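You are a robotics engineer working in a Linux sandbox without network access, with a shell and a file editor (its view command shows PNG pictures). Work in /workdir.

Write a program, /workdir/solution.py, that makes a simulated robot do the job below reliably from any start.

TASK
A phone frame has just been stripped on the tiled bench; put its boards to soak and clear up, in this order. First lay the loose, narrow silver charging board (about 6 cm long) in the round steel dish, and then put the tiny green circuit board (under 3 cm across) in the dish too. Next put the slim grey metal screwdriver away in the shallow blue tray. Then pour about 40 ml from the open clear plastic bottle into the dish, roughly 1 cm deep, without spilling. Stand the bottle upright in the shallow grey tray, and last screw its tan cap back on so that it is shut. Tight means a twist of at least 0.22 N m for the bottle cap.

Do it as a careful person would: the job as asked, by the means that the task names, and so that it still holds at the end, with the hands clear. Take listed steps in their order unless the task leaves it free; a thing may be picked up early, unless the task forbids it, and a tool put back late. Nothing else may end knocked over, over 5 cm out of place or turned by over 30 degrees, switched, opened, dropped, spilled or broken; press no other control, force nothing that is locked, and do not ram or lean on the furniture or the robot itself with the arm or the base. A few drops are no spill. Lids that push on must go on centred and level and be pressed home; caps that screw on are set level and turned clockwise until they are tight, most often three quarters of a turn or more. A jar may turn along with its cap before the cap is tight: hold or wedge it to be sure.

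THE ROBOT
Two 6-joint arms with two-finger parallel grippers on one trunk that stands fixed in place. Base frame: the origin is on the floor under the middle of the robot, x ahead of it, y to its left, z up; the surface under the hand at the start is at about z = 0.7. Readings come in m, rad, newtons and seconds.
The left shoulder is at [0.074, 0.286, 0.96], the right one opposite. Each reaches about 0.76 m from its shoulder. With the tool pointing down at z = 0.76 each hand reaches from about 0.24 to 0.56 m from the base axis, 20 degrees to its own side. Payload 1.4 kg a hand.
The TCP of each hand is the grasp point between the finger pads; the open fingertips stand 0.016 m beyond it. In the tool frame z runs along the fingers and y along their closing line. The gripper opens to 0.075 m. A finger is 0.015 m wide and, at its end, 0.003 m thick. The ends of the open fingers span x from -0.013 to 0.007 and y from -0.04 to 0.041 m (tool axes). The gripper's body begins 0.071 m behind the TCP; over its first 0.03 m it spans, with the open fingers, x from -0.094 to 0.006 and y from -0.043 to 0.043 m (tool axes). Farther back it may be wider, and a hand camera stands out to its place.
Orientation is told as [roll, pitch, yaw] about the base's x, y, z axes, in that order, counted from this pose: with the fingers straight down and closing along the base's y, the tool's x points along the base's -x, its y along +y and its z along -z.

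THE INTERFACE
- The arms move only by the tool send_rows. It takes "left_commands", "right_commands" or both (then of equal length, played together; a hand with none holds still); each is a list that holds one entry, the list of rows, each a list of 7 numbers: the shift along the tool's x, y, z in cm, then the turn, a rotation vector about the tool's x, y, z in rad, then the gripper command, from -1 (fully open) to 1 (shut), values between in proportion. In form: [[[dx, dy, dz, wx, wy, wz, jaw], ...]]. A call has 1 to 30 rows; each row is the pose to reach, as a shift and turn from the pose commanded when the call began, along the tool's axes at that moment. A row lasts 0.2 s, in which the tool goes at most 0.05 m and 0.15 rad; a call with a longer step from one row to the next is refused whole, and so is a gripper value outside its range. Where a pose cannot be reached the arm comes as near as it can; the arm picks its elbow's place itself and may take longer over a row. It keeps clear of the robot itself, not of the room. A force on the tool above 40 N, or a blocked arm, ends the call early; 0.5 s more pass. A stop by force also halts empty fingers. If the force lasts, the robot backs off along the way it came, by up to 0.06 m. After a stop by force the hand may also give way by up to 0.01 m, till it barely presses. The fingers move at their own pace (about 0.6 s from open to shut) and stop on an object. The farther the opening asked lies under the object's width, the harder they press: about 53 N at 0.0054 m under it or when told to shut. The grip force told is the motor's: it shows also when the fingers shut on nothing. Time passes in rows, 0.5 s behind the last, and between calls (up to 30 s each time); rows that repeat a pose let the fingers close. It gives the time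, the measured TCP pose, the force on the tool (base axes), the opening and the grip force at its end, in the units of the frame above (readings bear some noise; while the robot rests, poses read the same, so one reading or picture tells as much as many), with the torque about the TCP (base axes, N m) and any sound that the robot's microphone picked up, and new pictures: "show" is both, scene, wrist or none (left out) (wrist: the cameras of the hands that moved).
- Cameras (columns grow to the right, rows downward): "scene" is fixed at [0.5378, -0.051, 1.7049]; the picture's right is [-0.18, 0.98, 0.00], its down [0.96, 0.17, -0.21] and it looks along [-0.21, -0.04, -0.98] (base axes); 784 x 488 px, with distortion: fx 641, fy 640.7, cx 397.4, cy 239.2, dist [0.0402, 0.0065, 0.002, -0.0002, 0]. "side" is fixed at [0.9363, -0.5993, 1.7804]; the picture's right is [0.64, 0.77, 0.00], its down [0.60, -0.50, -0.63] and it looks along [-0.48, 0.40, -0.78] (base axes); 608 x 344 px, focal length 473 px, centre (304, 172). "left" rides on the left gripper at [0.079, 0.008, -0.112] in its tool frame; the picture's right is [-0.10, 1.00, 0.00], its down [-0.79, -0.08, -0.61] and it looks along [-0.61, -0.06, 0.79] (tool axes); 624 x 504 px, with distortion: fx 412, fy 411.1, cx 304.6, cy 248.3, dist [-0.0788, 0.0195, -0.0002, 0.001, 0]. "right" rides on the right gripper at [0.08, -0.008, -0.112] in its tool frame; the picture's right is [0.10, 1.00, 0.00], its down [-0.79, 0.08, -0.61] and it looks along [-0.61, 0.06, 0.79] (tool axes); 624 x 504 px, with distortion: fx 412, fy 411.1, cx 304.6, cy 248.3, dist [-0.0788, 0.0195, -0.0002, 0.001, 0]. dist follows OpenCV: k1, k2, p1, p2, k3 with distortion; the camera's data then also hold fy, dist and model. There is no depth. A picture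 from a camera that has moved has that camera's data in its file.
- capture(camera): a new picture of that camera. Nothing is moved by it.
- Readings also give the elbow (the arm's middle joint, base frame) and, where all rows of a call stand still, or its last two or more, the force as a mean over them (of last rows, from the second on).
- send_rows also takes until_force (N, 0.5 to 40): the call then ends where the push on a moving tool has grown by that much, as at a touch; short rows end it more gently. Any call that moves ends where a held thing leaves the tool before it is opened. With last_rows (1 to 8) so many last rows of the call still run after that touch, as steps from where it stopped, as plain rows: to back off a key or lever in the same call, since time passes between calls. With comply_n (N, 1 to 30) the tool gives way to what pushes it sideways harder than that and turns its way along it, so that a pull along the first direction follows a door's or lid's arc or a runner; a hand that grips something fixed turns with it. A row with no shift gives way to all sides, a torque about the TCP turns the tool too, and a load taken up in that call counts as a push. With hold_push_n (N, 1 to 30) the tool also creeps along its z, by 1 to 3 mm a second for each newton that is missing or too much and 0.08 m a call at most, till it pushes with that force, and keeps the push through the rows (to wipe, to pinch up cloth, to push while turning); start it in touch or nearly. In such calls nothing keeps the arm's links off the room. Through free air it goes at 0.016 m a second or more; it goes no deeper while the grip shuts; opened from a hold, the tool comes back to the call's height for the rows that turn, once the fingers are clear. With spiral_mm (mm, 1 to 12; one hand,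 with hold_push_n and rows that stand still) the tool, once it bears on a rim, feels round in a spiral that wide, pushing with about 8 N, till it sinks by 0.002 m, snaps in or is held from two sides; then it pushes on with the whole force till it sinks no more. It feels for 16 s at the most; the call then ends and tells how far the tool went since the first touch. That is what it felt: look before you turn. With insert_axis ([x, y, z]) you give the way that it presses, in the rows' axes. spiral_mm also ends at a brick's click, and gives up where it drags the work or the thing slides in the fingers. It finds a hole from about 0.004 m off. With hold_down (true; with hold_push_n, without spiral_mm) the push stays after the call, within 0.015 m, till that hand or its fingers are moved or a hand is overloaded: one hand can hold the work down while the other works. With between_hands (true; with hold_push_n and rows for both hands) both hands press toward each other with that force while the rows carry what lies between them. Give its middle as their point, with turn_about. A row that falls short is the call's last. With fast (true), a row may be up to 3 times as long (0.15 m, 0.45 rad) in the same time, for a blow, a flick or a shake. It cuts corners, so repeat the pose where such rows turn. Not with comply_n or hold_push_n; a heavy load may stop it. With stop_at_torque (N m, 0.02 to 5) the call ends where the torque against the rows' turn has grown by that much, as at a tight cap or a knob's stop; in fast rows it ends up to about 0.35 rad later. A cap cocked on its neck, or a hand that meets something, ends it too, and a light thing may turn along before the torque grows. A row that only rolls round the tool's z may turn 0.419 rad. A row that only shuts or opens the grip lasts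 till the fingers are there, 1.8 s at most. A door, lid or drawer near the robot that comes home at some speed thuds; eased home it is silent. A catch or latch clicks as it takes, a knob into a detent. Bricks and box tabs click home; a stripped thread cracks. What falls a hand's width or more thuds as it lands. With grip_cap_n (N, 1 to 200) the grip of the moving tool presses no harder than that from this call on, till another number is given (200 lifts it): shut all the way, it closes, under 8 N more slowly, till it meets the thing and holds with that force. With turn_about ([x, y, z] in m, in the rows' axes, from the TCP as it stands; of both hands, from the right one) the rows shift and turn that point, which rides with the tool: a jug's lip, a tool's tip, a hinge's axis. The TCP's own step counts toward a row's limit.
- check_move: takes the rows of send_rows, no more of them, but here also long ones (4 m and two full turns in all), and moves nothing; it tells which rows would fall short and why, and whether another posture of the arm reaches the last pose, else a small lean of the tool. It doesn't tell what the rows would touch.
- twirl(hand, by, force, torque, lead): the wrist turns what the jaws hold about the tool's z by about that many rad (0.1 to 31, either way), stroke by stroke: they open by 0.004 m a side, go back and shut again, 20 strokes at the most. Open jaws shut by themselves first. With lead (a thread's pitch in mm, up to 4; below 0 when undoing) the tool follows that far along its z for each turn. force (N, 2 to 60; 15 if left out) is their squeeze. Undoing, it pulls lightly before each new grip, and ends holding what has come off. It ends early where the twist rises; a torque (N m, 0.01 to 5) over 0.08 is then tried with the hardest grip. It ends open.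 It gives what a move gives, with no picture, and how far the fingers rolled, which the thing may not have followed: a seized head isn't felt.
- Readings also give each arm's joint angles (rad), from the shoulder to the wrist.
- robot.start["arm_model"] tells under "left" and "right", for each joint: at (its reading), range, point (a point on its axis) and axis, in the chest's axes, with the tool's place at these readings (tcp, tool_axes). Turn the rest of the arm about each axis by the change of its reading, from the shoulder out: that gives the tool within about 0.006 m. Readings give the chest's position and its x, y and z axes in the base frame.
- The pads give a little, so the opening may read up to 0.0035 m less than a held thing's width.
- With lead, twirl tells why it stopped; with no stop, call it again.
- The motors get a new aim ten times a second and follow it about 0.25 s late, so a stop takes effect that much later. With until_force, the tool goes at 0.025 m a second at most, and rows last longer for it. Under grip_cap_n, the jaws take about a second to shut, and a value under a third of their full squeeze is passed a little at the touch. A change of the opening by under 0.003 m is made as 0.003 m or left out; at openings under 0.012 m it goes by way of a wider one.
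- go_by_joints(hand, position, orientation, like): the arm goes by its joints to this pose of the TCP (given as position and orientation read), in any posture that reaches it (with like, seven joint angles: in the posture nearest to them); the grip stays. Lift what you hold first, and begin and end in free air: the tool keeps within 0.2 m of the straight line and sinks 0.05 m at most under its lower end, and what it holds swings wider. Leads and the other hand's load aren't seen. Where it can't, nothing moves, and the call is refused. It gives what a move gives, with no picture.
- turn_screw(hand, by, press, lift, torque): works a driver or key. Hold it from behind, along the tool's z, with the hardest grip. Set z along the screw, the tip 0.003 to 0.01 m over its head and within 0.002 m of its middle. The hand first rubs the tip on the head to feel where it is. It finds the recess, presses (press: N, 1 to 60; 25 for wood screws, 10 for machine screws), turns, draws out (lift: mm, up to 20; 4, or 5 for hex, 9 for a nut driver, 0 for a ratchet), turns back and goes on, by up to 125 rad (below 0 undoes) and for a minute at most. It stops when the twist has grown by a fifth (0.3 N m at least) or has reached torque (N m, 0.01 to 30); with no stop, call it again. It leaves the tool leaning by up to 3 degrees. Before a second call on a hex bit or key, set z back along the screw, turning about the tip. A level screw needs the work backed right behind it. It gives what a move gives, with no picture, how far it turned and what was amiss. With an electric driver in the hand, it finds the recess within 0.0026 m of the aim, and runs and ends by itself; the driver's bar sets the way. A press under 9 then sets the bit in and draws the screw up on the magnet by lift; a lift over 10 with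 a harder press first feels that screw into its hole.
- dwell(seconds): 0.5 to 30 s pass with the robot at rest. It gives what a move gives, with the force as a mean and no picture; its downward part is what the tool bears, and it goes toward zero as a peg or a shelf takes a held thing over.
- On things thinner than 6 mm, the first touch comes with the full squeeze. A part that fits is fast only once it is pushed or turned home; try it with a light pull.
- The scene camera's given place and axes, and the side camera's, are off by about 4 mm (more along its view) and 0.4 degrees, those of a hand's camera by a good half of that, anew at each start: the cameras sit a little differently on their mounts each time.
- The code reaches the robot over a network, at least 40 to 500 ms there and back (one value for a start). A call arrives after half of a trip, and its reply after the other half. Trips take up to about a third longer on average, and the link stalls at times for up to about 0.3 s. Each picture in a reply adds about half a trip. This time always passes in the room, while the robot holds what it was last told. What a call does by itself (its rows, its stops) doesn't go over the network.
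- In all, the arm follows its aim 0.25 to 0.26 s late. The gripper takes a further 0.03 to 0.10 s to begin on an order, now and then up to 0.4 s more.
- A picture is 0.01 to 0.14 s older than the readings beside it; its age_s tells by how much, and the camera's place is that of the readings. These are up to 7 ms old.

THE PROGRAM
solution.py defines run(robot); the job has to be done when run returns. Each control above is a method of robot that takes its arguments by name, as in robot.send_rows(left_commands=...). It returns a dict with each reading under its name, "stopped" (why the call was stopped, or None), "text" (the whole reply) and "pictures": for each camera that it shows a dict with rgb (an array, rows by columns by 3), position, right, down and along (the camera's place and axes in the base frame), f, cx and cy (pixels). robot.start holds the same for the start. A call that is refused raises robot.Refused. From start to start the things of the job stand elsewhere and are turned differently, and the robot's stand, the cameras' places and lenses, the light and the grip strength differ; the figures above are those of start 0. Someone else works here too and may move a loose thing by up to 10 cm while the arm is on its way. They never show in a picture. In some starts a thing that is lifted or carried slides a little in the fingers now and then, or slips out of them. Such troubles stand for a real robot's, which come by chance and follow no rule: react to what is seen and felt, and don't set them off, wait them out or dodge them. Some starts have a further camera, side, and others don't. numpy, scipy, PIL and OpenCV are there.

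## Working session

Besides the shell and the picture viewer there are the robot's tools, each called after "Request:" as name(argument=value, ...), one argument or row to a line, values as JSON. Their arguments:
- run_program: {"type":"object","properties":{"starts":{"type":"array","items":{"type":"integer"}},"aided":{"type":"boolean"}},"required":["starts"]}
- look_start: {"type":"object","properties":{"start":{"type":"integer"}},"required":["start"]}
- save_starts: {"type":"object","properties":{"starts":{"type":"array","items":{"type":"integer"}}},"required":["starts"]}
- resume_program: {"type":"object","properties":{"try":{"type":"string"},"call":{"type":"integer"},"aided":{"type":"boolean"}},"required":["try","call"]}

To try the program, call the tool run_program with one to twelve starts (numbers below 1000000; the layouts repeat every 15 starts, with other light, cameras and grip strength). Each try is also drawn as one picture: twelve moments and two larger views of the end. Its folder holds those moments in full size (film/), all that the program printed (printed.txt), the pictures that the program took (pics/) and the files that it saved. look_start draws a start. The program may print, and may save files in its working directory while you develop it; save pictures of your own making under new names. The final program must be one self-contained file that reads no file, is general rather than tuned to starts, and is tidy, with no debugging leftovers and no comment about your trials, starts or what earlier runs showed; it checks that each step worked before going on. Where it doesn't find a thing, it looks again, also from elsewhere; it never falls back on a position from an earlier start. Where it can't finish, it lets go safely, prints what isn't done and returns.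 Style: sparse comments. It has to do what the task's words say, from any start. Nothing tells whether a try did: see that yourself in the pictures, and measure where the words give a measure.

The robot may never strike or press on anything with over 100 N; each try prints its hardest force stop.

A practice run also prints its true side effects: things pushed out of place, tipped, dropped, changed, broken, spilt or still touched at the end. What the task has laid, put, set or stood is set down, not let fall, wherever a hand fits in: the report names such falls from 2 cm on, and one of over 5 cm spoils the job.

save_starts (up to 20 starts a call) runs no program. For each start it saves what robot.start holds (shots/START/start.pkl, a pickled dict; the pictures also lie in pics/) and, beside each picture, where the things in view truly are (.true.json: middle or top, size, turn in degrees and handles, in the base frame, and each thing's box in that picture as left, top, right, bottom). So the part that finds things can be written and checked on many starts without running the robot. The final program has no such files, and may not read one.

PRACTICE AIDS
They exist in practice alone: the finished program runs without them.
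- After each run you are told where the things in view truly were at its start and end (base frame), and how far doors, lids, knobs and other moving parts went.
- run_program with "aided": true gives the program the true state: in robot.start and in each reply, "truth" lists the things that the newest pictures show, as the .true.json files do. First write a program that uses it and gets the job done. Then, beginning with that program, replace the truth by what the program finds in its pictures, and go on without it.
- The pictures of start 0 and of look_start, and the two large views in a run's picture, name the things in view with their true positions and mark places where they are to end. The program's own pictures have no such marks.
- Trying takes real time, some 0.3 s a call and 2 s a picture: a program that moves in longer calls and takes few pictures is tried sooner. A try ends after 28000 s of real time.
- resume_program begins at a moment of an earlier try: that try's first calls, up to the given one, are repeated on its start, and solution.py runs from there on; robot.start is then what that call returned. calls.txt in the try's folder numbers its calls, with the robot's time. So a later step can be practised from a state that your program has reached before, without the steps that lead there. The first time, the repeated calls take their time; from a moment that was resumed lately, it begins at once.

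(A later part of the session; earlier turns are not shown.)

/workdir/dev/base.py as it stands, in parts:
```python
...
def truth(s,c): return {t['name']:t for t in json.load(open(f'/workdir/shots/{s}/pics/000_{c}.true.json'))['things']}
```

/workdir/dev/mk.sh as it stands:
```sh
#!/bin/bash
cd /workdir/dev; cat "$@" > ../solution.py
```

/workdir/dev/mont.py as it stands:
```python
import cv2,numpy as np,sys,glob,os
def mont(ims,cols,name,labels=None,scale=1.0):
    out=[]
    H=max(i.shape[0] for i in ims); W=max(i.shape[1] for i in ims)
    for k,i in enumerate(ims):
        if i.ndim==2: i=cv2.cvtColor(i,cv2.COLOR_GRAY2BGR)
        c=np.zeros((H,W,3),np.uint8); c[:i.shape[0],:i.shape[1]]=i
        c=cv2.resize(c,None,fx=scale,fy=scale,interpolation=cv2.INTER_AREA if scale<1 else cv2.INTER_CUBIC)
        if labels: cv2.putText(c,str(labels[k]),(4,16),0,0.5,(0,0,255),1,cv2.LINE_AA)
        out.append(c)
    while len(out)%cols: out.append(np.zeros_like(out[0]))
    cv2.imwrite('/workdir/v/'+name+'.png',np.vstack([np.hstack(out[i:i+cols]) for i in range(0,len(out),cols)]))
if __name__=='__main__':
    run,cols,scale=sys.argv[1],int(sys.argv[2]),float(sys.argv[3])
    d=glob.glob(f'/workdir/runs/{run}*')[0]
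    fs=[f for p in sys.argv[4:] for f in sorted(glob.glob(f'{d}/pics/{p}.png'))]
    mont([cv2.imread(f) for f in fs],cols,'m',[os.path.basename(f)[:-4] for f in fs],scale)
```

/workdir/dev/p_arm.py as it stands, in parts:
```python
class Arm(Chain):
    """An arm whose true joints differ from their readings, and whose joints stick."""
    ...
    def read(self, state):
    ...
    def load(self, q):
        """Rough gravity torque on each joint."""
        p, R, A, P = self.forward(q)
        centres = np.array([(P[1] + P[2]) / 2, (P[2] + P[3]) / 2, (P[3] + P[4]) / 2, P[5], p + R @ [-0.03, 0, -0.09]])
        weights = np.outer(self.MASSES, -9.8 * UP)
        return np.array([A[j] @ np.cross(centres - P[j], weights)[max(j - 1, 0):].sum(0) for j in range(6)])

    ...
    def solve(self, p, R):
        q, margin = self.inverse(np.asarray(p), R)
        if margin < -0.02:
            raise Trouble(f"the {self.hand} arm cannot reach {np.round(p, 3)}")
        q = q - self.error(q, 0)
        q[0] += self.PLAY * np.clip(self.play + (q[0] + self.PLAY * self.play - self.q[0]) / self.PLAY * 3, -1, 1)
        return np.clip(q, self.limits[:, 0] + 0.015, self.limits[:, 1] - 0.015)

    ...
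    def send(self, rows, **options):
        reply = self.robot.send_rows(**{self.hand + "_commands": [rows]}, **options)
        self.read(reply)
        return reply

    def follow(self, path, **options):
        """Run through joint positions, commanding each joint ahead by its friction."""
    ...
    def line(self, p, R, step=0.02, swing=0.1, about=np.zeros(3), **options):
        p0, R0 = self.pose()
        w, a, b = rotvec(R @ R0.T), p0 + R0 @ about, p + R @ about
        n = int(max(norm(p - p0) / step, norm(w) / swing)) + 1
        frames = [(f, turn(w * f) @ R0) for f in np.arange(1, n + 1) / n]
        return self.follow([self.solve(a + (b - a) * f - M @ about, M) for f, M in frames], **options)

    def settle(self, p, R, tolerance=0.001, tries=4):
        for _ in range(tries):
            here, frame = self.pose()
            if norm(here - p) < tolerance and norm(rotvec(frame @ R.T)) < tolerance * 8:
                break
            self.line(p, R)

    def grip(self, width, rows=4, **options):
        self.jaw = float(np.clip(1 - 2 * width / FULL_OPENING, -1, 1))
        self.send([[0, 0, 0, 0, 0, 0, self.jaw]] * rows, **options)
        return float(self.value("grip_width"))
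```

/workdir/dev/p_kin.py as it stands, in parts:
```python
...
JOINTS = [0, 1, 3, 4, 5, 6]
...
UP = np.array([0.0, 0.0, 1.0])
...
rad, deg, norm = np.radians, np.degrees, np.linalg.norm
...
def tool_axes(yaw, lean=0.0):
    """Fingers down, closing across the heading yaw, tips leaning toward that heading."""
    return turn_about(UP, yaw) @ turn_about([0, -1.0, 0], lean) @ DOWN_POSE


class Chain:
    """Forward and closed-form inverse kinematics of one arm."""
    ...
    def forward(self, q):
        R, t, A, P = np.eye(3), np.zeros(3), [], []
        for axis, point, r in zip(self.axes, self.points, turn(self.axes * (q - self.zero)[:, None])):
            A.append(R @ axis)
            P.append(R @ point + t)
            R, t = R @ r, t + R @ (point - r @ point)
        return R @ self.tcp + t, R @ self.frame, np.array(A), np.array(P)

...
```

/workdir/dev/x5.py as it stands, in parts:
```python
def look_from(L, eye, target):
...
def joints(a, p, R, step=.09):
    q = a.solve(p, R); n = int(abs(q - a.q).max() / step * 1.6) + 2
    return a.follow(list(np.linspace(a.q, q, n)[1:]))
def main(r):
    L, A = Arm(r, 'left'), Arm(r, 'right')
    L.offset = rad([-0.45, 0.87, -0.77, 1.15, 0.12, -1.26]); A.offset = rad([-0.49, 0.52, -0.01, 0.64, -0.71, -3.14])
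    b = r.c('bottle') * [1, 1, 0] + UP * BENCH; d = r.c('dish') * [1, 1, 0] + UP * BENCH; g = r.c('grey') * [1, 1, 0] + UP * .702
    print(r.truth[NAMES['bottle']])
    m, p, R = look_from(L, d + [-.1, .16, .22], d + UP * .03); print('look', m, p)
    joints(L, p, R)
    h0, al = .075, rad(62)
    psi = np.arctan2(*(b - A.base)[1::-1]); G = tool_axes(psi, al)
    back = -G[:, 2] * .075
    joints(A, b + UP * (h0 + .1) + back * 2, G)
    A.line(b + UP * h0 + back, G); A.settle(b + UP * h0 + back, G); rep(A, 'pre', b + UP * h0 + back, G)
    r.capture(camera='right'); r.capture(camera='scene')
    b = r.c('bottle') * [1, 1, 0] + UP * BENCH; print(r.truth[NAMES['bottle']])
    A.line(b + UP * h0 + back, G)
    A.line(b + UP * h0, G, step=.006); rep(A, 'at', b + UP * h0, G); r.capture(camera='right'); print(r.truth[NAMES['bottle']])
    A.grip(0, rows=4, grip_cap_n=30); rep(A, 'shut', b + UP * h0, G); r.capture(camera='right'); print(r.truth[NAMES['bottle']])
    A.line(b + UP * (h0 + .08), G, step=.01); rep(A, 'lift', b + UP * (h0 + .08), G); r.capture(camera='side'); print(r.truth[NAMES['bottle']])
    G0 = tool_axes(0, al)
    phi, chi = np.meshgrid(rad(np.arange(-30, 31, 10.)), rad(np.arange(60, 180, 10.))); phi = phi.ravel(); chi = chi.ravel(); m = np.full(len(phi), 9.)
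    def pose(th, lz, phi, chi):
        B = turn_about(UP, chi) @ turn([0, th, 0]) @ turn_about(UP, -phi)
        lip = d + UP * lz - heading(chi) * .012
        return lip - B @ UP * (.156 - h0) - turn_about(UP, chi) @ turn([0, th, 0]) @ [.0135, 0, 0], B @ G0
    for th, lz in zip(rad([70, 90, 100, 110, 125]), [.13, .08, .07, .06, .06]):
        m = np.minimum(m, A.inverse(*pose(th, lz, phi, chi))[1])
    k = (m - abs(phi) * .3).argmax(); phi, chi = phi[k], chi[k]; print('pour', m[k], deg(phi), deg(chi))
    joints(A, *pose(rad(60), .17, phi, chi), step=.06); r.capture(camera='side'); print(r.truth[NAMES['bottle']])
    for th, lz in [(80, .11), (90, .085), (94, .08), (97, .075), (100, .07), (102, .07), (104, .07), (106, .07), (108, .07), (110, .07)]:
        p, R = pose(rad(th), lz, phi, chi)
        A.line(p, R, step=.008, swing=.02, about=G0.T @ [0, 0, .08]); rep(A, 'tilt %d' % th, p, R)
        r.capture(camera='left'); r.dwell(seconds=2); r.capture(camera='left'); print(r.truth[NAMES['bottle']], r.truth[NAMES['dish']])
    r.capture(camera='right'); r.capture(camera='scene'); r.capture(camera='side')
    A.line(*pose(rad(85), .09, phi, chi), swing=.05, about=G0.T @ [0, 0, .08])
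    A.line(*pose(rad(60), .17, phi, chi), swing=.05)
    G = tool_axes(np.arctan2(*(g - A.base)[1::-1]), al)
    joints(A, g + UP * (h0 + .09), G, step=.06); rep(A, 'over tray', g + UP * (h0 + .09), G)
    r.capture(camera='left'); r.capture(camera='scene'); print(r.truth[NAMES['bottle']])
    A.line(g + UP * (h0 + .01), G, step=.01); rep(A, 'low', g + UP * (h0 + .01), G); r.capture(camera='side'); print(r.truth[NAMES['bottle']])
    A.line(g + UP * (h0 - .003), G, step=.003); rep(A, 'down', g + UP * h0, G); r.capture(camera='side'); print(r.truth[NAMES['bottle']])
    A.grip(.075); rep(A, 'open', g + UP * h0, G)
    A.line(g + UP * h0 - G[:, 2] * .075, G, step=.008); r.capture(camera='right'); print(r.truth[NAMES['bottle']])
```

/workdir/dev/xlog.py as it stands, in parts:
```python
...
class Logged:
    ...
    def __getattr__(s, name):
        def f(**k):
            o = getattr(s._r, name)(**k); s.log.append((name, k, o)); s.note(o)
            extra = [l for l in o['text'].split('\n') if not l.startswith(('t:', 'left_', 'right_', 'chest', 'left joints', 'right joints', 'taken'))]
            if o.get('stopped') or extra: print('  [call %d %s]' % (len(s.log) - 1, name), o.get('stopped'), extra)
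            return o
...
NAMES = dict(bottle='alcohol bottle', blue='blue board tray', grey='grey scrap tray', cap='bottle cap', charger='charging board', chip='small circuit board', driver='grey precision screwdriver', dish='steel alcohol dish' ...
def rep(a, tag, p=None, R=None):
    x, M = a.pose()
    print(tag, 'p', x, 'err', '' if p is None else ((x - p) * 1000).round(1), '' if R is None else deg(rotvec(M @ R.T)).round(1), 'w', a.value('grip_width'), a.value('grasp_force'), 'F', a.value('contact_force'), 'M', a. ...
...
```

```bash
cd /workdir/dev; python3 - <<'EOF'
import pickle,numpy as np
from p_kin import *
np.set_printoptions(precision=3,suppress=True,linewidth=200)
log=pickle.load(open('../runs/006_start0/log.pkl','rb'))
c=Chain(log[0][2],'right')
q0=np.array(log[62][2]['right_joint angles'])[JOINTS];q1=np.array(log[63][2]['right_joint angles'])[JOINTS]
G0=tool_axes(0,rad(62))
for f in np.linspace(0,1,8):
    p,R=c.forward(q0+(q1-q0)*f)[:2]; B=R@G0.T; t=np.arccos(B[2,2]); bot=p-B[:,2]*.075
    print(p,bot,bot[2]-.0355*np.sin(t),deg(t))
print(c.limits)
EOF
python3 mont.py 006 3 0.9 007_right 015_right 021_side 041_left 069_left 070_right 072_side 079_left 083_side
```

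```text
[ 0.561 -0.218  0.847] [ 0.58  -0.281  0.81 ] 0.7789146663257482 60.45360851525278
[ 0.555 -0.229  0.852] [ 0.567 -0.292  0.814] 0.7834666796553146 59.192323642798556
[ 0.546 -0.24   0.857] [ 0.552 -0.302  0.816] 0.7865536319258674 57.05393397148937
[ 0.535 -0.25   0.861] [ 0.535 -0.31   0.817] 0.7882971672369146 54.079965114579586
[ 0.522 -0.259  0.864] [ 0.517 -0.316  0.816] 0.7889081796456282 50.32635424540121
[ 0.507 -0.267  0.866] [ 0.498 -0.32   0.814] 0.7886699071941372 45.85840625668173
[ 0.491 -0.274  0.868] [ 0.478 -0.321  0.811] 0.7879179634377099 40.74604271904788
[ 0.473 -0.28   0.869] [ 0.459 -0.321  0.807] 0.7870187034039214 35.059940950399366
[[-2.583  3.019]
 [-1.536  2.059]
 [ 0.035  3.054]
 [-1.536  1.536]
 [ 0.035  3.107]
 [-2.059  2.059]]
```

View /workdir/v/m.png

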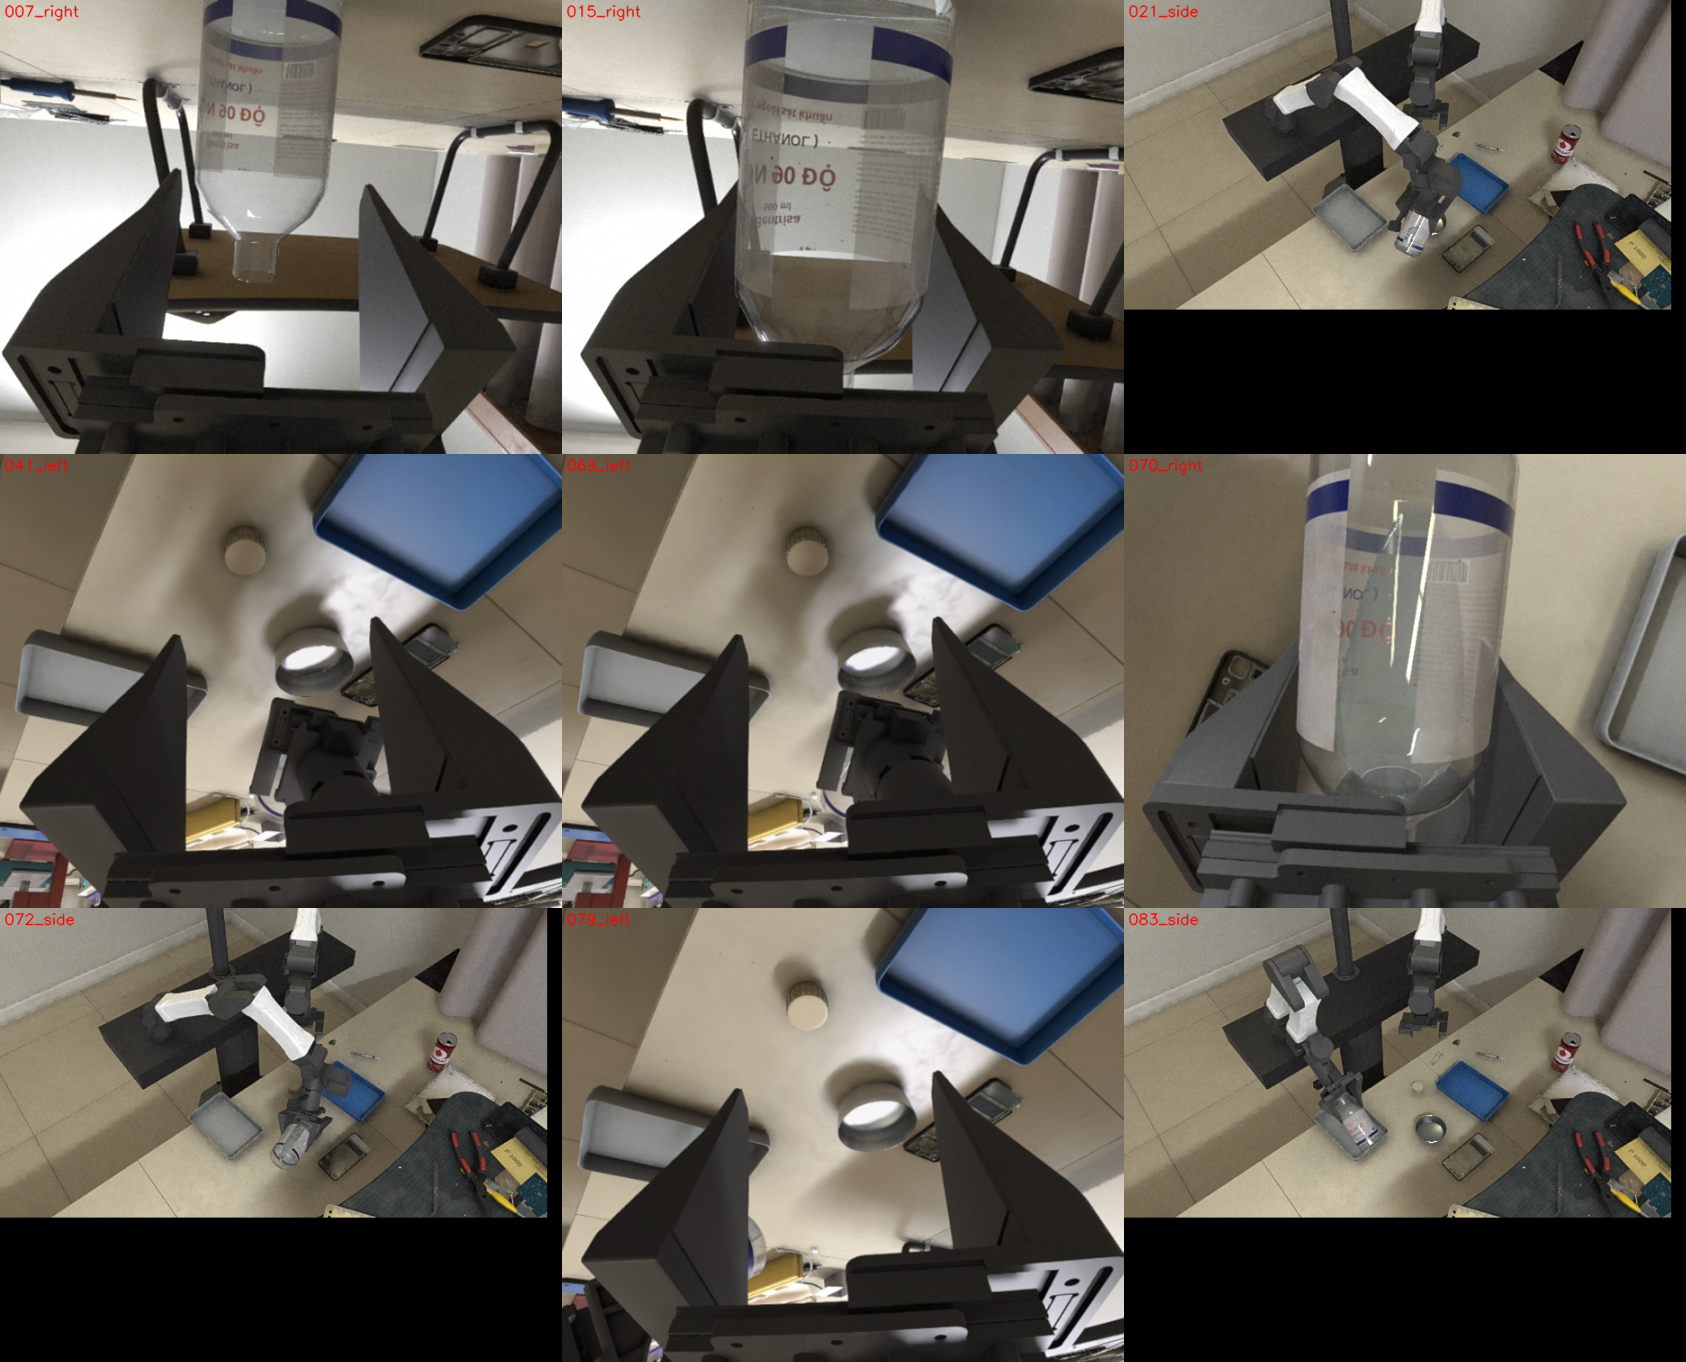

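```bash
cd /workdir/dev; python3 - <<'EOF'
s=open('x5.py').read()
s=s.replace("""    m, p, R = look_from(L, d + [-.1, .16, .22], d + UP * .03); print('look', m, p)
    joints(L, p, R)""","""    m, p, R = look_from(L, d + [-.10, .30, .14], d + UP * .03); print('look', m, p)
    joints(L, p + UP * .08, R); L.line(p, R)""")
s=s.replace("grip_cap_n=30","grip_cap_n=200").replace("h0, al = .075, rad(62)","h0, al = .07, rad(62)")
s=s.replace("[(80, .11), (90, .085), (94, .08), (97, .075), (100, .07), (102, .07), (104, .07), (106, .07), (108, .07), (110, .07)]","[(80, .11), (90, .085), (97, .075), (100, .07), (102, .07), (104, .07), (106, .07), (108, .07), (111, .07), (114, .07)]")
s=s.replace("r.capture(camera='left'); r.dwell(seconds=2); r.capture(camera='left'); print(r.truth[NAMES['bottle']], r.truth[NAMES['dish']])","r.capture(camera='left'); r.capture(camera='right'); r.dwell(seconds=2); r.capture(camera='right'); print(r.truth[NAMES['bottle']])")
s=s.replace("    A.line(*pose(rad(60), .17, phi, chi), swing=.05)\n","    r.capture(camera='right'); print(r.truth[NAMES['bottle']])\n    A.line(*pose(rad(60), .17, phi, chi), swing=.05); r.capture(camera='right'); print(r.truth[NAMES['bottle']])\n")
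s=s.replace("G = tool_axes(np.arctan2(*(g - A.base)[1::-1]), al)","G = tool_axes(np.arctan2(*(g - A.base)[1::-1]), al); g = g + [.04, 0, 0]")
open('x5.py','w').write(s)
s=open('xlog.py').read()
s=s.replace("'right joints', 'taken'","'right joints', 'taken', 'stops so far'")
open('xlog.py','w').write(s)
EOF
./mk.sh p_kin.py p_arm.py xlog.py x5.py
cat > pr.sh <<'EOF'
#!/bin/bash
sed "s/'size': \[[^]]*\], //g; s/'name': //g; s/'//g" /workdir/runs/$1*/printed.txt | cut -c1-${2:-220}
EOF
chmod +x pr.sh
```

```text
(no output)
```

Request:
run_program(
  starts=[0],
  aided=true,
)

```text
start 0: the program crashed; ended at 122 s after 84 calls; force stops 0; side effects: none; picture: runs/007_start0/film.png
truly, at the start (base frame, m): charging board middle [0.334, 0.073, 0.702], turned 14.0 degrees; dish top [0.529, -0.134, 0.704], turned 172.0 degrees; small circuit board middle [0.327, 0.174, 0.701], turned -60.0 degrees; steel alcohol dish middle [0.529, -0.134, 0.716], turned 172.0 degrees; grey precision screwdriver middle [0.443, 0.214, 0.704], turned 33.0 degrees; board tray top [0.505, 0.061, 0.702], turned 6.0 degrees; alcohol bottle middle [0.611, -0.286, 0.778], turned 104.0 degrees; scrap tray top [0.363, -0.298, 0.702], turned -175.0 degrees; bottle cap middle [0.39, -0.06, 0.711], turned -90.0 degrees; grey scrap tray middle [0.363, -0.298, 0.712], turned -175.0 degrees; blue board tray middle [0.505, 0.061, 0.712], turned 6.0 degrees
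truly, at the end (base frame, m): charging board middle [0.334, 0.073, 0.702], turned 14.0 degrees; dish top [0.529, -0.134, 0.704], turned 172.0 degrees; small circuit board middle [0.327, 0.174, 0.701], turned -60.0 degrees; steel alcohol dish middle [0.529, -0.134, 0.716], turned 172.0 degrees; grey precision screwdriver middle [0.443, 0.214, 0.704], turned 33.0 degrees; board tray top [0.505, 0.061, 0.702], turned 6.0 degrees; alcohol bottle middle [0.411, -0.294, 0.78], turned 106.0 degrees; scrap tray top [0.363, -0.298, 0.702], turned -175.0 degrees; grey scrap tray middle [0.363, -0.298, 0.712], turned -175.0 degrees; blue board tray middle [0.505, 0.061, 0.712], turned 6.0 degrees; bottle cap middle [0.39, -0.06, 0.711], turned -90.0 degrees; foil tape strip middle [0.634, -0.062, 0.702], turned -90.0 degrees; foil tape tail middle [0.654, -0.062, 0.702], turned to -0.2 degrees (shut 0.0, open 100.0); foil tape tail middle [0.67, -0.062, 0.702], turned to 0.2 degrees (shut 0.0, open 100.0); stripped phone frame middle [0.65, -0.1, 0.703], turned -90.0 degrees; small ivory phone shell middle [0.729, 0.201, 0.709], turned -95.0 degrees
truly, parts that move: foil tape tail turns from 0 (shut) to 100 (open) degrees: -0.2 at the start, -0.2 to -0.2 on the way, -0.2 at the end; foil tape tail turns from 0 (shut) to 100 (open) degrees: 0.2 at the start, 0.2 to 0.2 on the way, 0.2 at the end; far board catch slides from 0 (shut) to 1 (open) mm: -0 at the start, -0 to -0 on the way, -0 at the end
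, 'foot_top_z': [0.751, 0.878]}
tilt 114 p [ 0.5588 -0.214   0.8192] err [ 0.7 -0.1  1.9] [-0.3 -0.4 -0.3] w 0.0669 51.4 F [-3.5 -2.9  1.9] M [-0.02  0.06  0.01] t 92.9
{'name': 'alcohol bottle', 'centre': [0.56, -0.206, 0.819], 'size': [0.071, 0.071, 0.156], 'yaw': -162.0, 'tilt': 114, 'foot_top_z': [0.753, 0.886]}
{'name': 'alcohol bottle', 'centre': [0.558, -0.217, 0.797], 'size': [0.071, 0.071, 0.156], 'yaw': -159.0, 'tilt': 84, 'foot_top_z': [0.75, 0.844]}
{'name': 'alcohol bottle', 'centre': [0.562, -0.211, 0.851], 'size': [0.071, 0.071, 0.156], 'yaw': -157.0, 'tilt': 59, 'foot_top_z': [0.778, 0.924]}
over tray p [ 0.4027 -0.2982  0.8593] err [-0.3 -0.2 -2.7] [-0.1  0.3  0.2] w 0.0668 51.2 F [ 3.3  0.7 -2. ] M [-0.02  0.05  0.02] t 115.0
{'name': 'alcohol bottle', 'centre': [0.404, -0.295, 0.868], 'size': [0.071, 0.071, 0.156], 'yaw': 106.0, 'tilt': 0, 'foot_top_z': [0.79, 0.947]}
low p [ 0.4053 -0.2988  0.7831] err [ 2.3 -0.8  1.1] [ 0.  -0.3 -0.3] w 0.0668 51.2 F [-2.5 -1.1  5.6] M [0.   0.1  0.03] t 118.1
{'name': 'alcohol bottle', 'centre': [0.408, -0.296, 0.792], 'size': [0.071, 0.071, 0.156], 'yaw': 106.0, 'tilt': 1, 'foot_top_z': [0.714, 0.871]}
down p [ 0.4058 -0.2976  0.7708] err [ 2.8  0.4 -1.2] [-0.  -0.6  0.2] w 0.0668 51.0 F [ 0.5 -1.   1.7] M [0.01 0.06 0.  ] t 120.3
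{'name': 'alcohol bottle', 'centre': [0.409, -0.295, 0.781], 'size': [0.071, 0.071, 0.156], 'yaw': 106.0, 'tilt': 1, 'foot_top_z': [0.702, 0.86]}
open p [ 0.406  -0.2972  0.7709] err [ 3.   0.8 -1.1] [ 0.  -0.6  0.3] w 0.075 0.0 F [-1.1 -0.6 -0.2] M [-0.01 -0.01 -0.04] t 122.3
Traceback (most recent call last):
  File "solution.py", line 226, in run
    main(r)
    ~~~~^^^
  File "solution.py", line 285, in main
    A.line(g + UP * h0 - G[:, 2] * .075, G, step=.008); r.capture(camera='right'); print(r.truth[NAMES['bottle']])
    ~~~~~~^^^^^^^^^^^^^^^^^^^^^^^^^^^^^^^^^^^^^^^^^^^^
  File "solution.py", line 185, in line
    return self.follow([self.solve(a + (b - a) * f - M @ about, M) for f, M in frames], **options)
                        ~~~~~~~~~~^^^^^^^^^^^^^^^^^^^^^^^^^^^^^^^^
  File "solution.py", line 147, in solve
    raise Trouble(f"the {self.hand} arm cannot reach {np.round(p, 3)}")
<run_path>.Trouble: the right arm cannot reach [ 0.351 -0.298  0.8  ]
```

```bash
cd /workdir/dev; ./pr.sh 007 150 | sed -n 8,34p; ls ../runs/007_start0/pics | grep png | tr '\n' ' '
```

```text
{alcohol bottle, centre: [0.613, -0.282, 0.778], yaw: 107.0, tilt: 0, foot_top_z: [0.7, 0.856]}
lift p [ 0.6061 -0.286   0.8409] err [-4.9 -0.  -9.1] [ 0.1  1.5 -0.1] w 0.0671 52.8 F [-0.2 -0.1 -2.8] M [ 0.04 -0.07 -0.01] t 29.8
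{alcohol bottle, centre: [0.607, -0.283, 0.847], yaw: 107.0, tilt: 2, foot_top_z: [0.768, 0.927]}
pour 0.42428193066189657 10.0 110.0
{alcohol bottle, centre: [0.563, -0.214, 0.846], yaw: -157.0, tilt: 59, foot_top_z: [0.774, 0.919]}
tilt 80 p [ 0.563  -0.2258  0.8082] err [ 0.1  1.2 -0.2] [ 0.5 -0.  -0. ] w 0.0671 53.8 F [ 0.6 -0.4  1.6] M [0.04 0.04 0.05] t 45.4
{alcohol bottle, centre: [0.563, -0.217, 0.813], yaw: -158.0, tilt: 79, foot_top_z: [0.76, 0.866]}
tilt 90 p [ 0.5616 -0.2271  0.797 ] err [-0.9 -1.  -1.5] [-0.2  0.2  0. ] w 0.0671 52.5 F [-4.7 -2.8  0.5] M [ 0.1  -0.01  0.02] t 51.9
{alcohol bottle, centre: [0.562, -0.219, 0.8], yaw: -159.0, tilt: 89, foot_top_z: [0.761, 0.84]}
tilt 97 p [ 0.5633 -0.2241  0.7992] err [ 1.5 -0.1  0.3] [ 0.3 -0.2  0.2] w 0.0671 52.7 F [-3.1 -2.8  0.4] M [0.04 0.07 0.05] t 57.8
{alcohol bottle, centre: [0.564, -0.215, 0.802], yaw: -160.0, tilt: 96, foot_top_z: [0.755, 0.848]}
tilt 100 p [ 0.5614 -0.2234  0.7985] err [ 0.1 -0.7  0.3] [ 0.1  0.3 -0.1] w 0.0671 52.5 F [-3.6 -3.   0.7] M [ 0.04 -0.02  0.05] t 62.9
{alcohol bottle, centre: [0.562, -0.214, 0.801], yaw: -160.0, tilt: 99, foot_top_z: [0.75, 0.851]}
tilt 102 p [ 0.5627 -0.2207  0.8022] err [1.8 1.  1.1] [ 0.3 -0.7 -0.3] w 0.0671 52.3 F [-0.6 -1.1  0.5] M [0.09 0.06 0.01] t 67.8
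{alcohol bottle, centre: [0.563, -0.212, 0.805], yaw: -161.0, tilt: 102, foot_top_z: [0.751, 0.858]}
tilt 104 p [ 0.5604 -0.2205  0.8052] err [-0.1  0.1  1.3] [-0.4  0.1  0.2] w 0.067 52.8 F [-1.2 -1.   2.1] M [0.1  0.01 0.03] t 72.8
{alcohol bottle, centre: [0.561, -0.212, 0.807], yaw: -160.0, tilt: 104, foot_top_z: [0.751, 0.863]}
tilt 106 p [ 0.5577 -0.221   0.805 ] err [-2.4 -1.5 -1.7] [-0.3  0.3 -0.3] w 0.067 52.7 F [-4.1 -4.1  1.4] M [0.04 0.02 0.05] t 77.7
{alcohol bottle, centre: [0.559, -0.212, 0.806], yaw: -161.0, tilt: 106, foot_top_z: [0.748, 0.865]}
tilt 108 p [ 0.5603 -0.2181  0.8088] err [ 0.6  0.1 -0.6] [0.3 0.1 0.1] w 0.067 51.5 F [-0.6 -1.6  1.4] M [ 0.12  0.04 -0.03] t 82.6
{alcohol bottle, centre: [0.561, -0.21, 0.81], yaw: -161.0, tilt: 107, foot_top_z: [0.75, 0.869]}
tilt 111 p [ 0.5593 -0.2167  0.8139] err [ 0.4 -0.5  0.5] [-0.1  0.1  0.3] w 0.0669 51.4 F [-2.2 -3.6  1.2] M [0.11 0.08 0.  ] t 87.8
{alcohol bottle, centre: [0.56, -0.208, 0.815], yaw: -161.0, tilt: 110, foot_top_z: [0.751, 0.878]}
tilt 114 p [ 0.5588 -0.214   0.8192] err [ 0.7 -0.1  1.9] [-0.3 -0.4 -0.3] w 0.0669 51.4 F [-3.5 -2.9  1.9] M [-0.02  0.06  0.01] t 92.9
{alcohol bottle, centre: [0.56, -0.206, 0.819], yaw: -162.0, tilt: 114, foot_top_z: [0.753, 0.886]}
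{alcohol bottle, centre: [0.558, -0.217, 0.797], yaw: -159.0, tilt: 84, foot_top_z: [0.75, 0.844]}
{alcohol bottle, centre: [0.562, -0.211, 0.851], yaw: -157.0, tilt: 59, foot_top_z: [0.778, 0.924]}
000_left.png 000_right.png 000_scene.png 000_side.png 010_right.png 011_scene.png 014_right.png 017_right.png 019_side.png 023_side.png 026_left.png 027_right.png 029_right.png 032_left.png 033_right.png 035_right.png 038_left.png 039_right.png 041_right.png 044_left.png 045_right.png 047_right.png 049_left.png 051_right.png 053_right.png 055_left.png 056_right.png 059_right.png 061_left.png 062_right.png 065_right.png 067_left.png 068_right.png 070_right.png 073_left.png 074_right.png 076_right.png 079_left.png 080_right.png 082_right.png 084_right.png 085_scene.png 086_side.png 088_right.png 091_right.png 095_left.png 096_scene.png 098_side.png 100_side.png 
```

```bash
cd /workdir/dev; python3 mont.py 007 5 0.6 017_right 029_right 035_right 041_right 047_right 053_right 059_right 062_right 065_right 070_right 076_right 082_right 088_right 091_right 010_right; cp ../v/m.png ../v/m1.png; python3 - <<'EOF'
import cv2
from mont import mont
fs='026 044 055 061 067 073 079 095'.split()
ims=[cv2.imread(f'../runs/007_start0/pics/{f}_left.png') for f in fs]
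mont(ims[:1]+ims[4:5]+ims[-1:],3,'m',fs[:1]+fs[4:5]+fs[-1:])
EOF
```

```text
(no output)
```

View /workdir/v/m1.png

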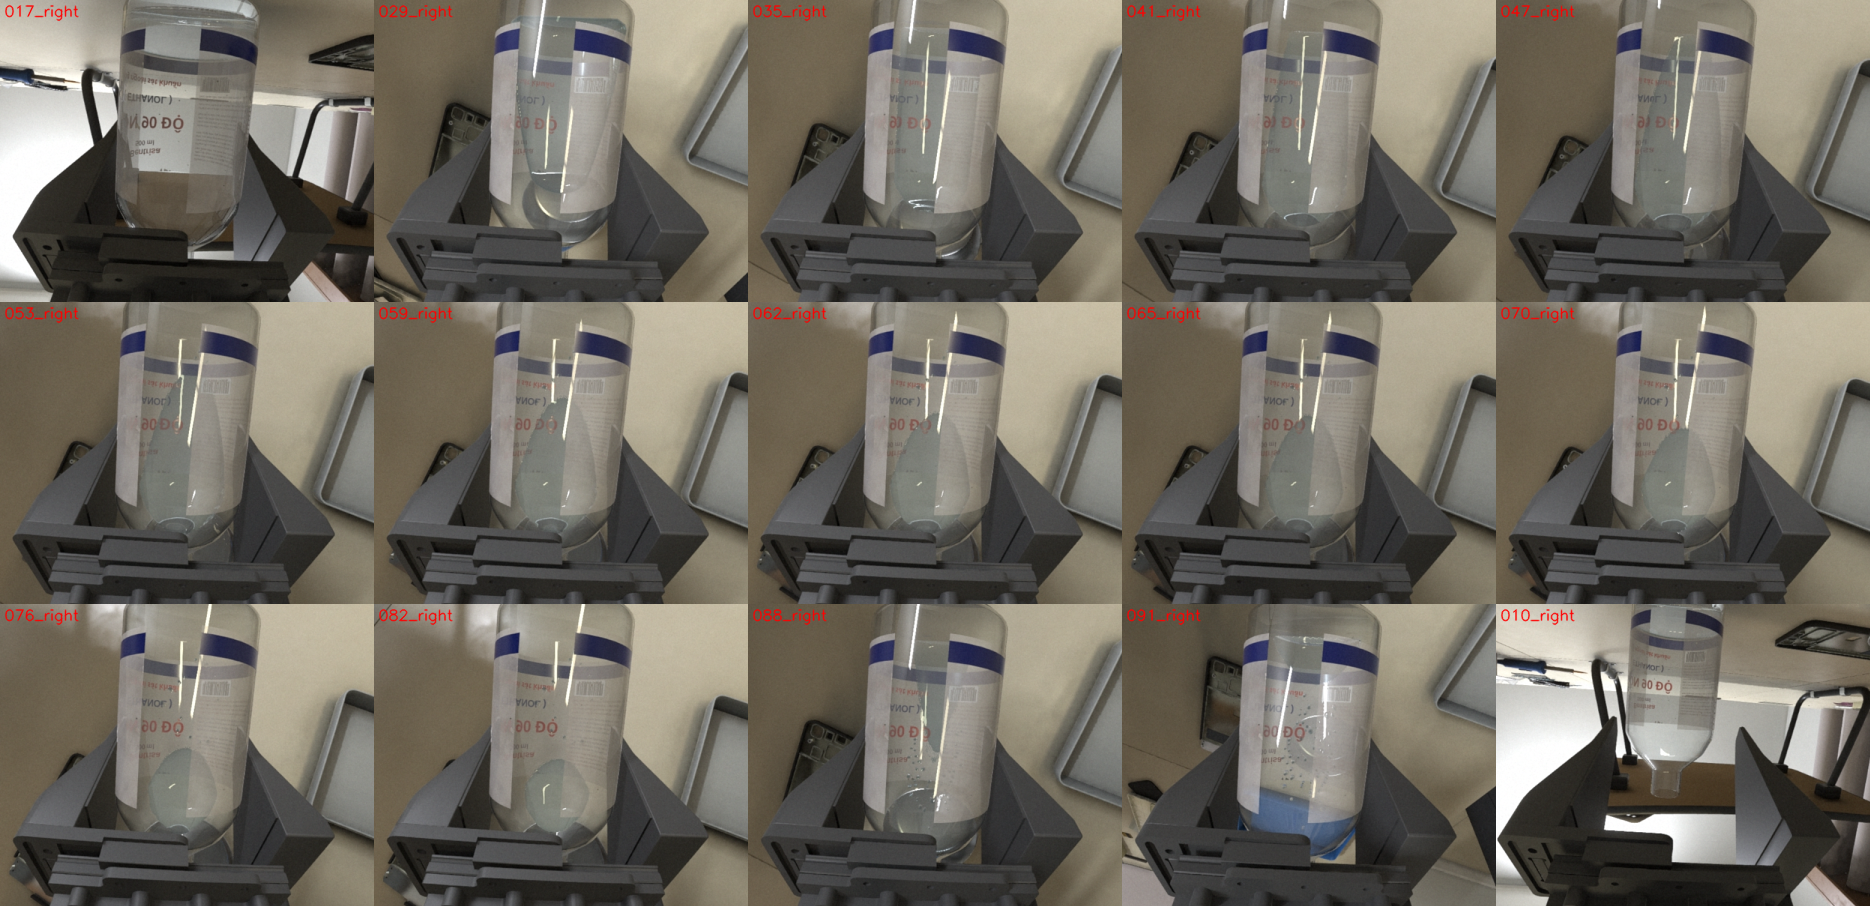

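View /workdir/v/m.png

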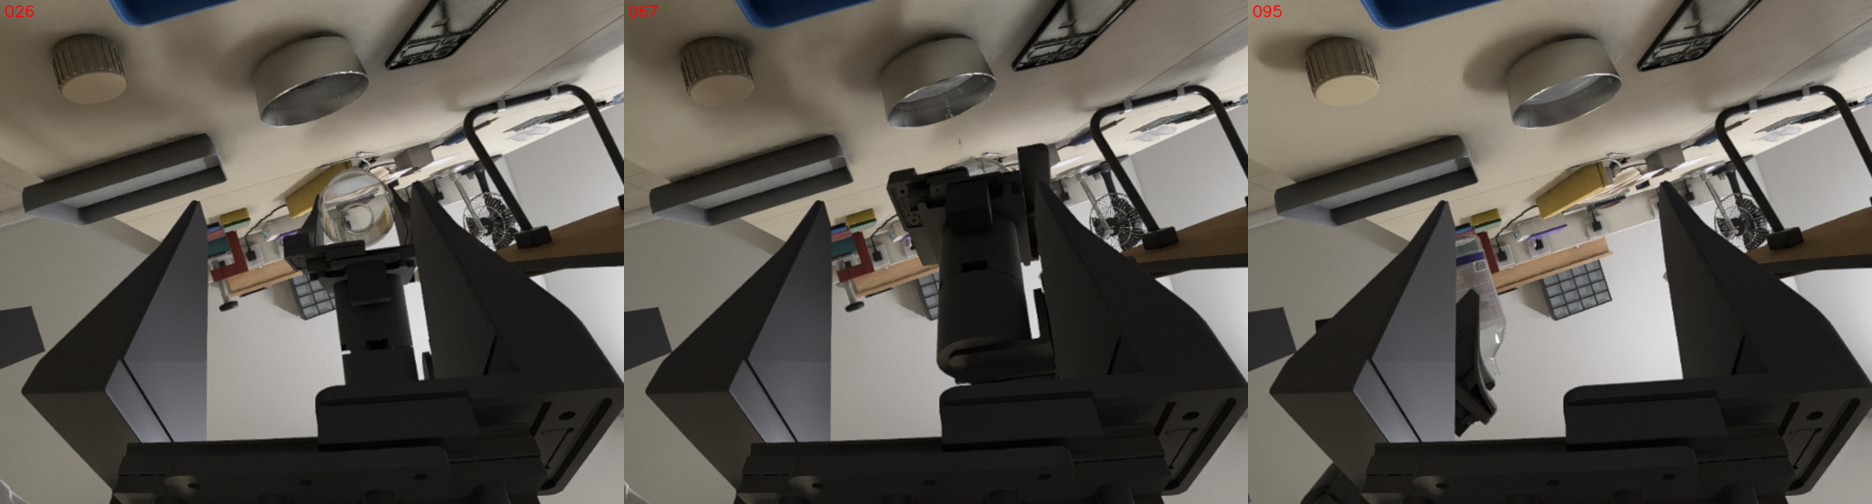

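```bash
cd /workdir/dev; python3 - <<'EOF'
import cv2,numpy as np
from mont import mont
ims=[]
for f in '010 017 029 041 059 082'.split():
    im=cv2.imread(f'../runs/007_start0/pics/{f}_right.png')[0:420,170:450]
    ims.append(np.clip(im*1.35,0,255).astype(np.uint8))
mont(ims,3,'m','010 017 029 041 059 082'.split(),2.0)
EOF
```

```text
(no output)
```

View /workdir/v/m.png

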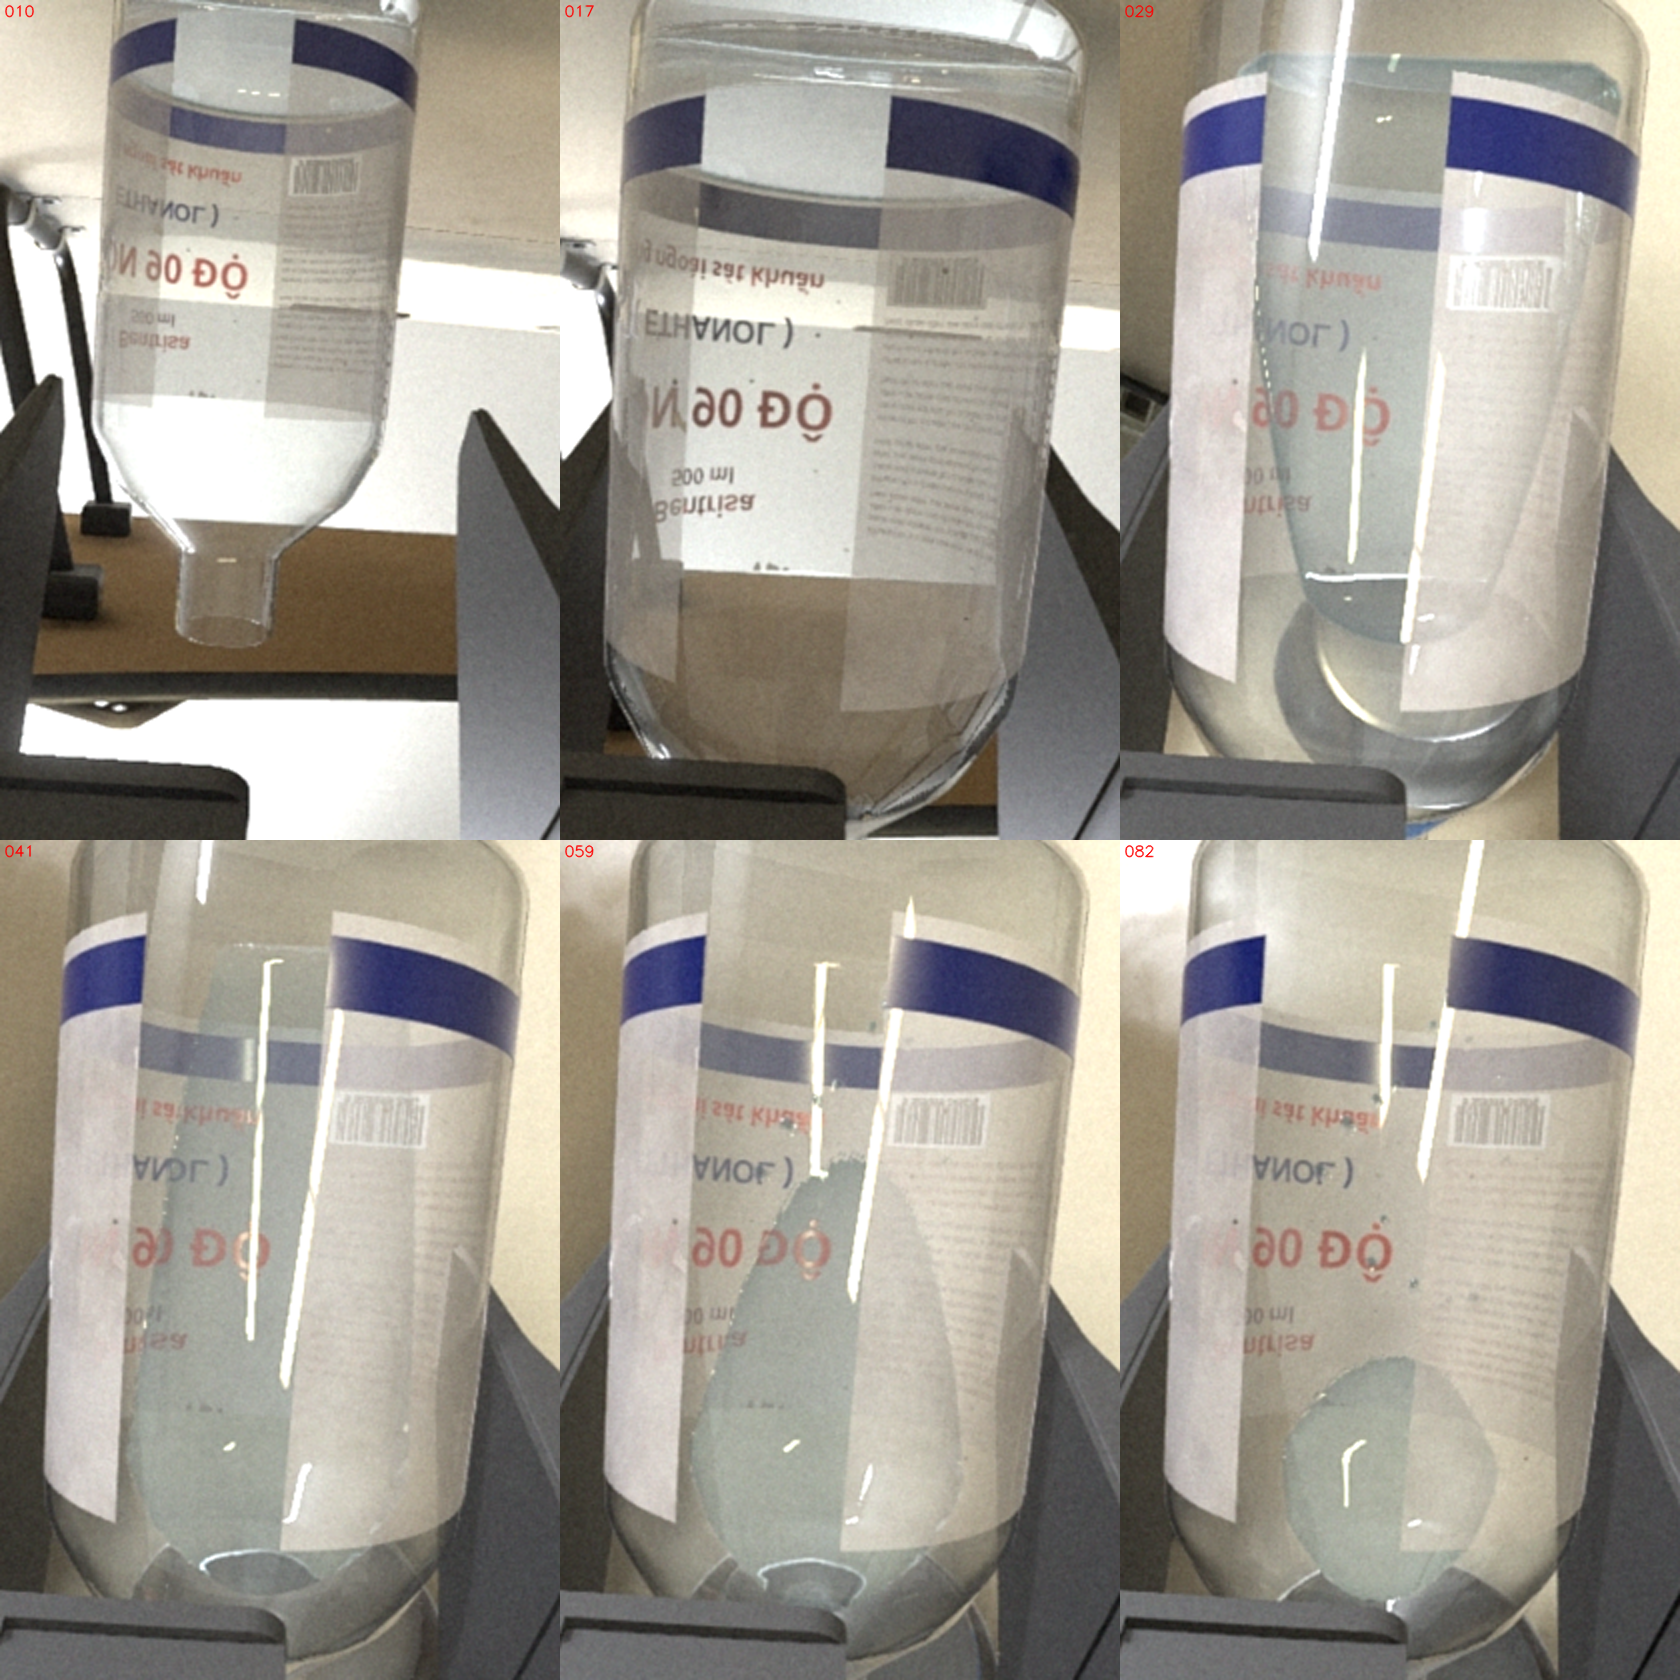

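```bash
cd /workdir/dev; tail -3 ../runs/007_start0/calls.txt; cat > x6.py <<'EOF'
def joints(a, p, R, step=.09):
    q = a.solve(p, R); n = int(abs(q - a.q).max() / step * 1.6) + 2
    return a.follow(list(np.linspace(a.q, q, n)[1:]))
def tr(r, cam='side'):
    o = r.capture(camera=cam)
    for t in o['truth']:
        if 'bottle' in t['name'] or t['name'] == 'grey scrap tray': print('    ', {k: v for k, v in t.items() if k not in ('size',)})
def main(r):
    L, A = Arm(r, 'left'), Arm(r, 'right')
    L.offset = rad([-0.45, 0.87, -0.77, 1.15, 0.12, -1.26]); A.offset = rad([-0.49, 0.52, -0.01, 0.64, -0.71, -3.14])
    p, R = A.pose()
    A.line(p + [-.02, 0, .06], R, step=.008)
    A.line(p + [-.04, 0, .16], tool_axes(0, rad(40)), step=.015)
    joints(L, np.array([.16, .473, 1.]), tool_axes(rad(60)))
    tr(r); tr(r, 'scene')
    c = r.c('cap'); R = tool_axes(rad(35))
    joints(A, c + UP * .2, R); A.line(c + UP * .05, R); A.grip(.05); A.settle(c + UP * .05, R); tr(r, 'right'); c = r.c('cap')
    p = c * [1, 1, 0] + UP * .721 - R @ [.002, 0, 0]
    A.line(p, R, step=.006); rep(A, 'at', p, R); A.grip(0, grip_cap_n=30); rep(A, 'shut', p, R); tr(r, 'right')
    A.line(p + UP * .19, R); b = r.c('bottle'); R = tool_axes(rad(60))
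    p = b * [1, 1, 0] + UP * (.858 + .021) - R @ [.002, 0, 0]
    A.line(p + UP * .03, R); A.line(p + UP * .01, R, step=.005); A.settle(p + UP * .01, R); rep(A, 'over', p + UP * .01, R); tr(r, 'right')
    for dz in (.0, -.005, -.01, -.015, -.02):
        A.line(p + UP * dz, R, step=.003); rep(A, 'down %g' % dz, p + UP * dz, R); tr(r, 'right')
    for k in range(6):
        rows = [[0, 0, 0, 0, 0, .1 * (i + 1), 1] for i in range(4)]
        o = A.send(rows + rows[-1:] * 2, hold_push_n=10 if k < 3 else 20, stop_at_torque=.4); rep(A, 'turn'); print(A.q, o['text'].split('\n')[-1]); tr(r, 'right')
EOF
./mk.sh p_kin.py p_arm.py xlog.py x6.py
```

```text
82 120.3 s send_rows
83 120.5 s capture
84 122.3 s send_rows
```

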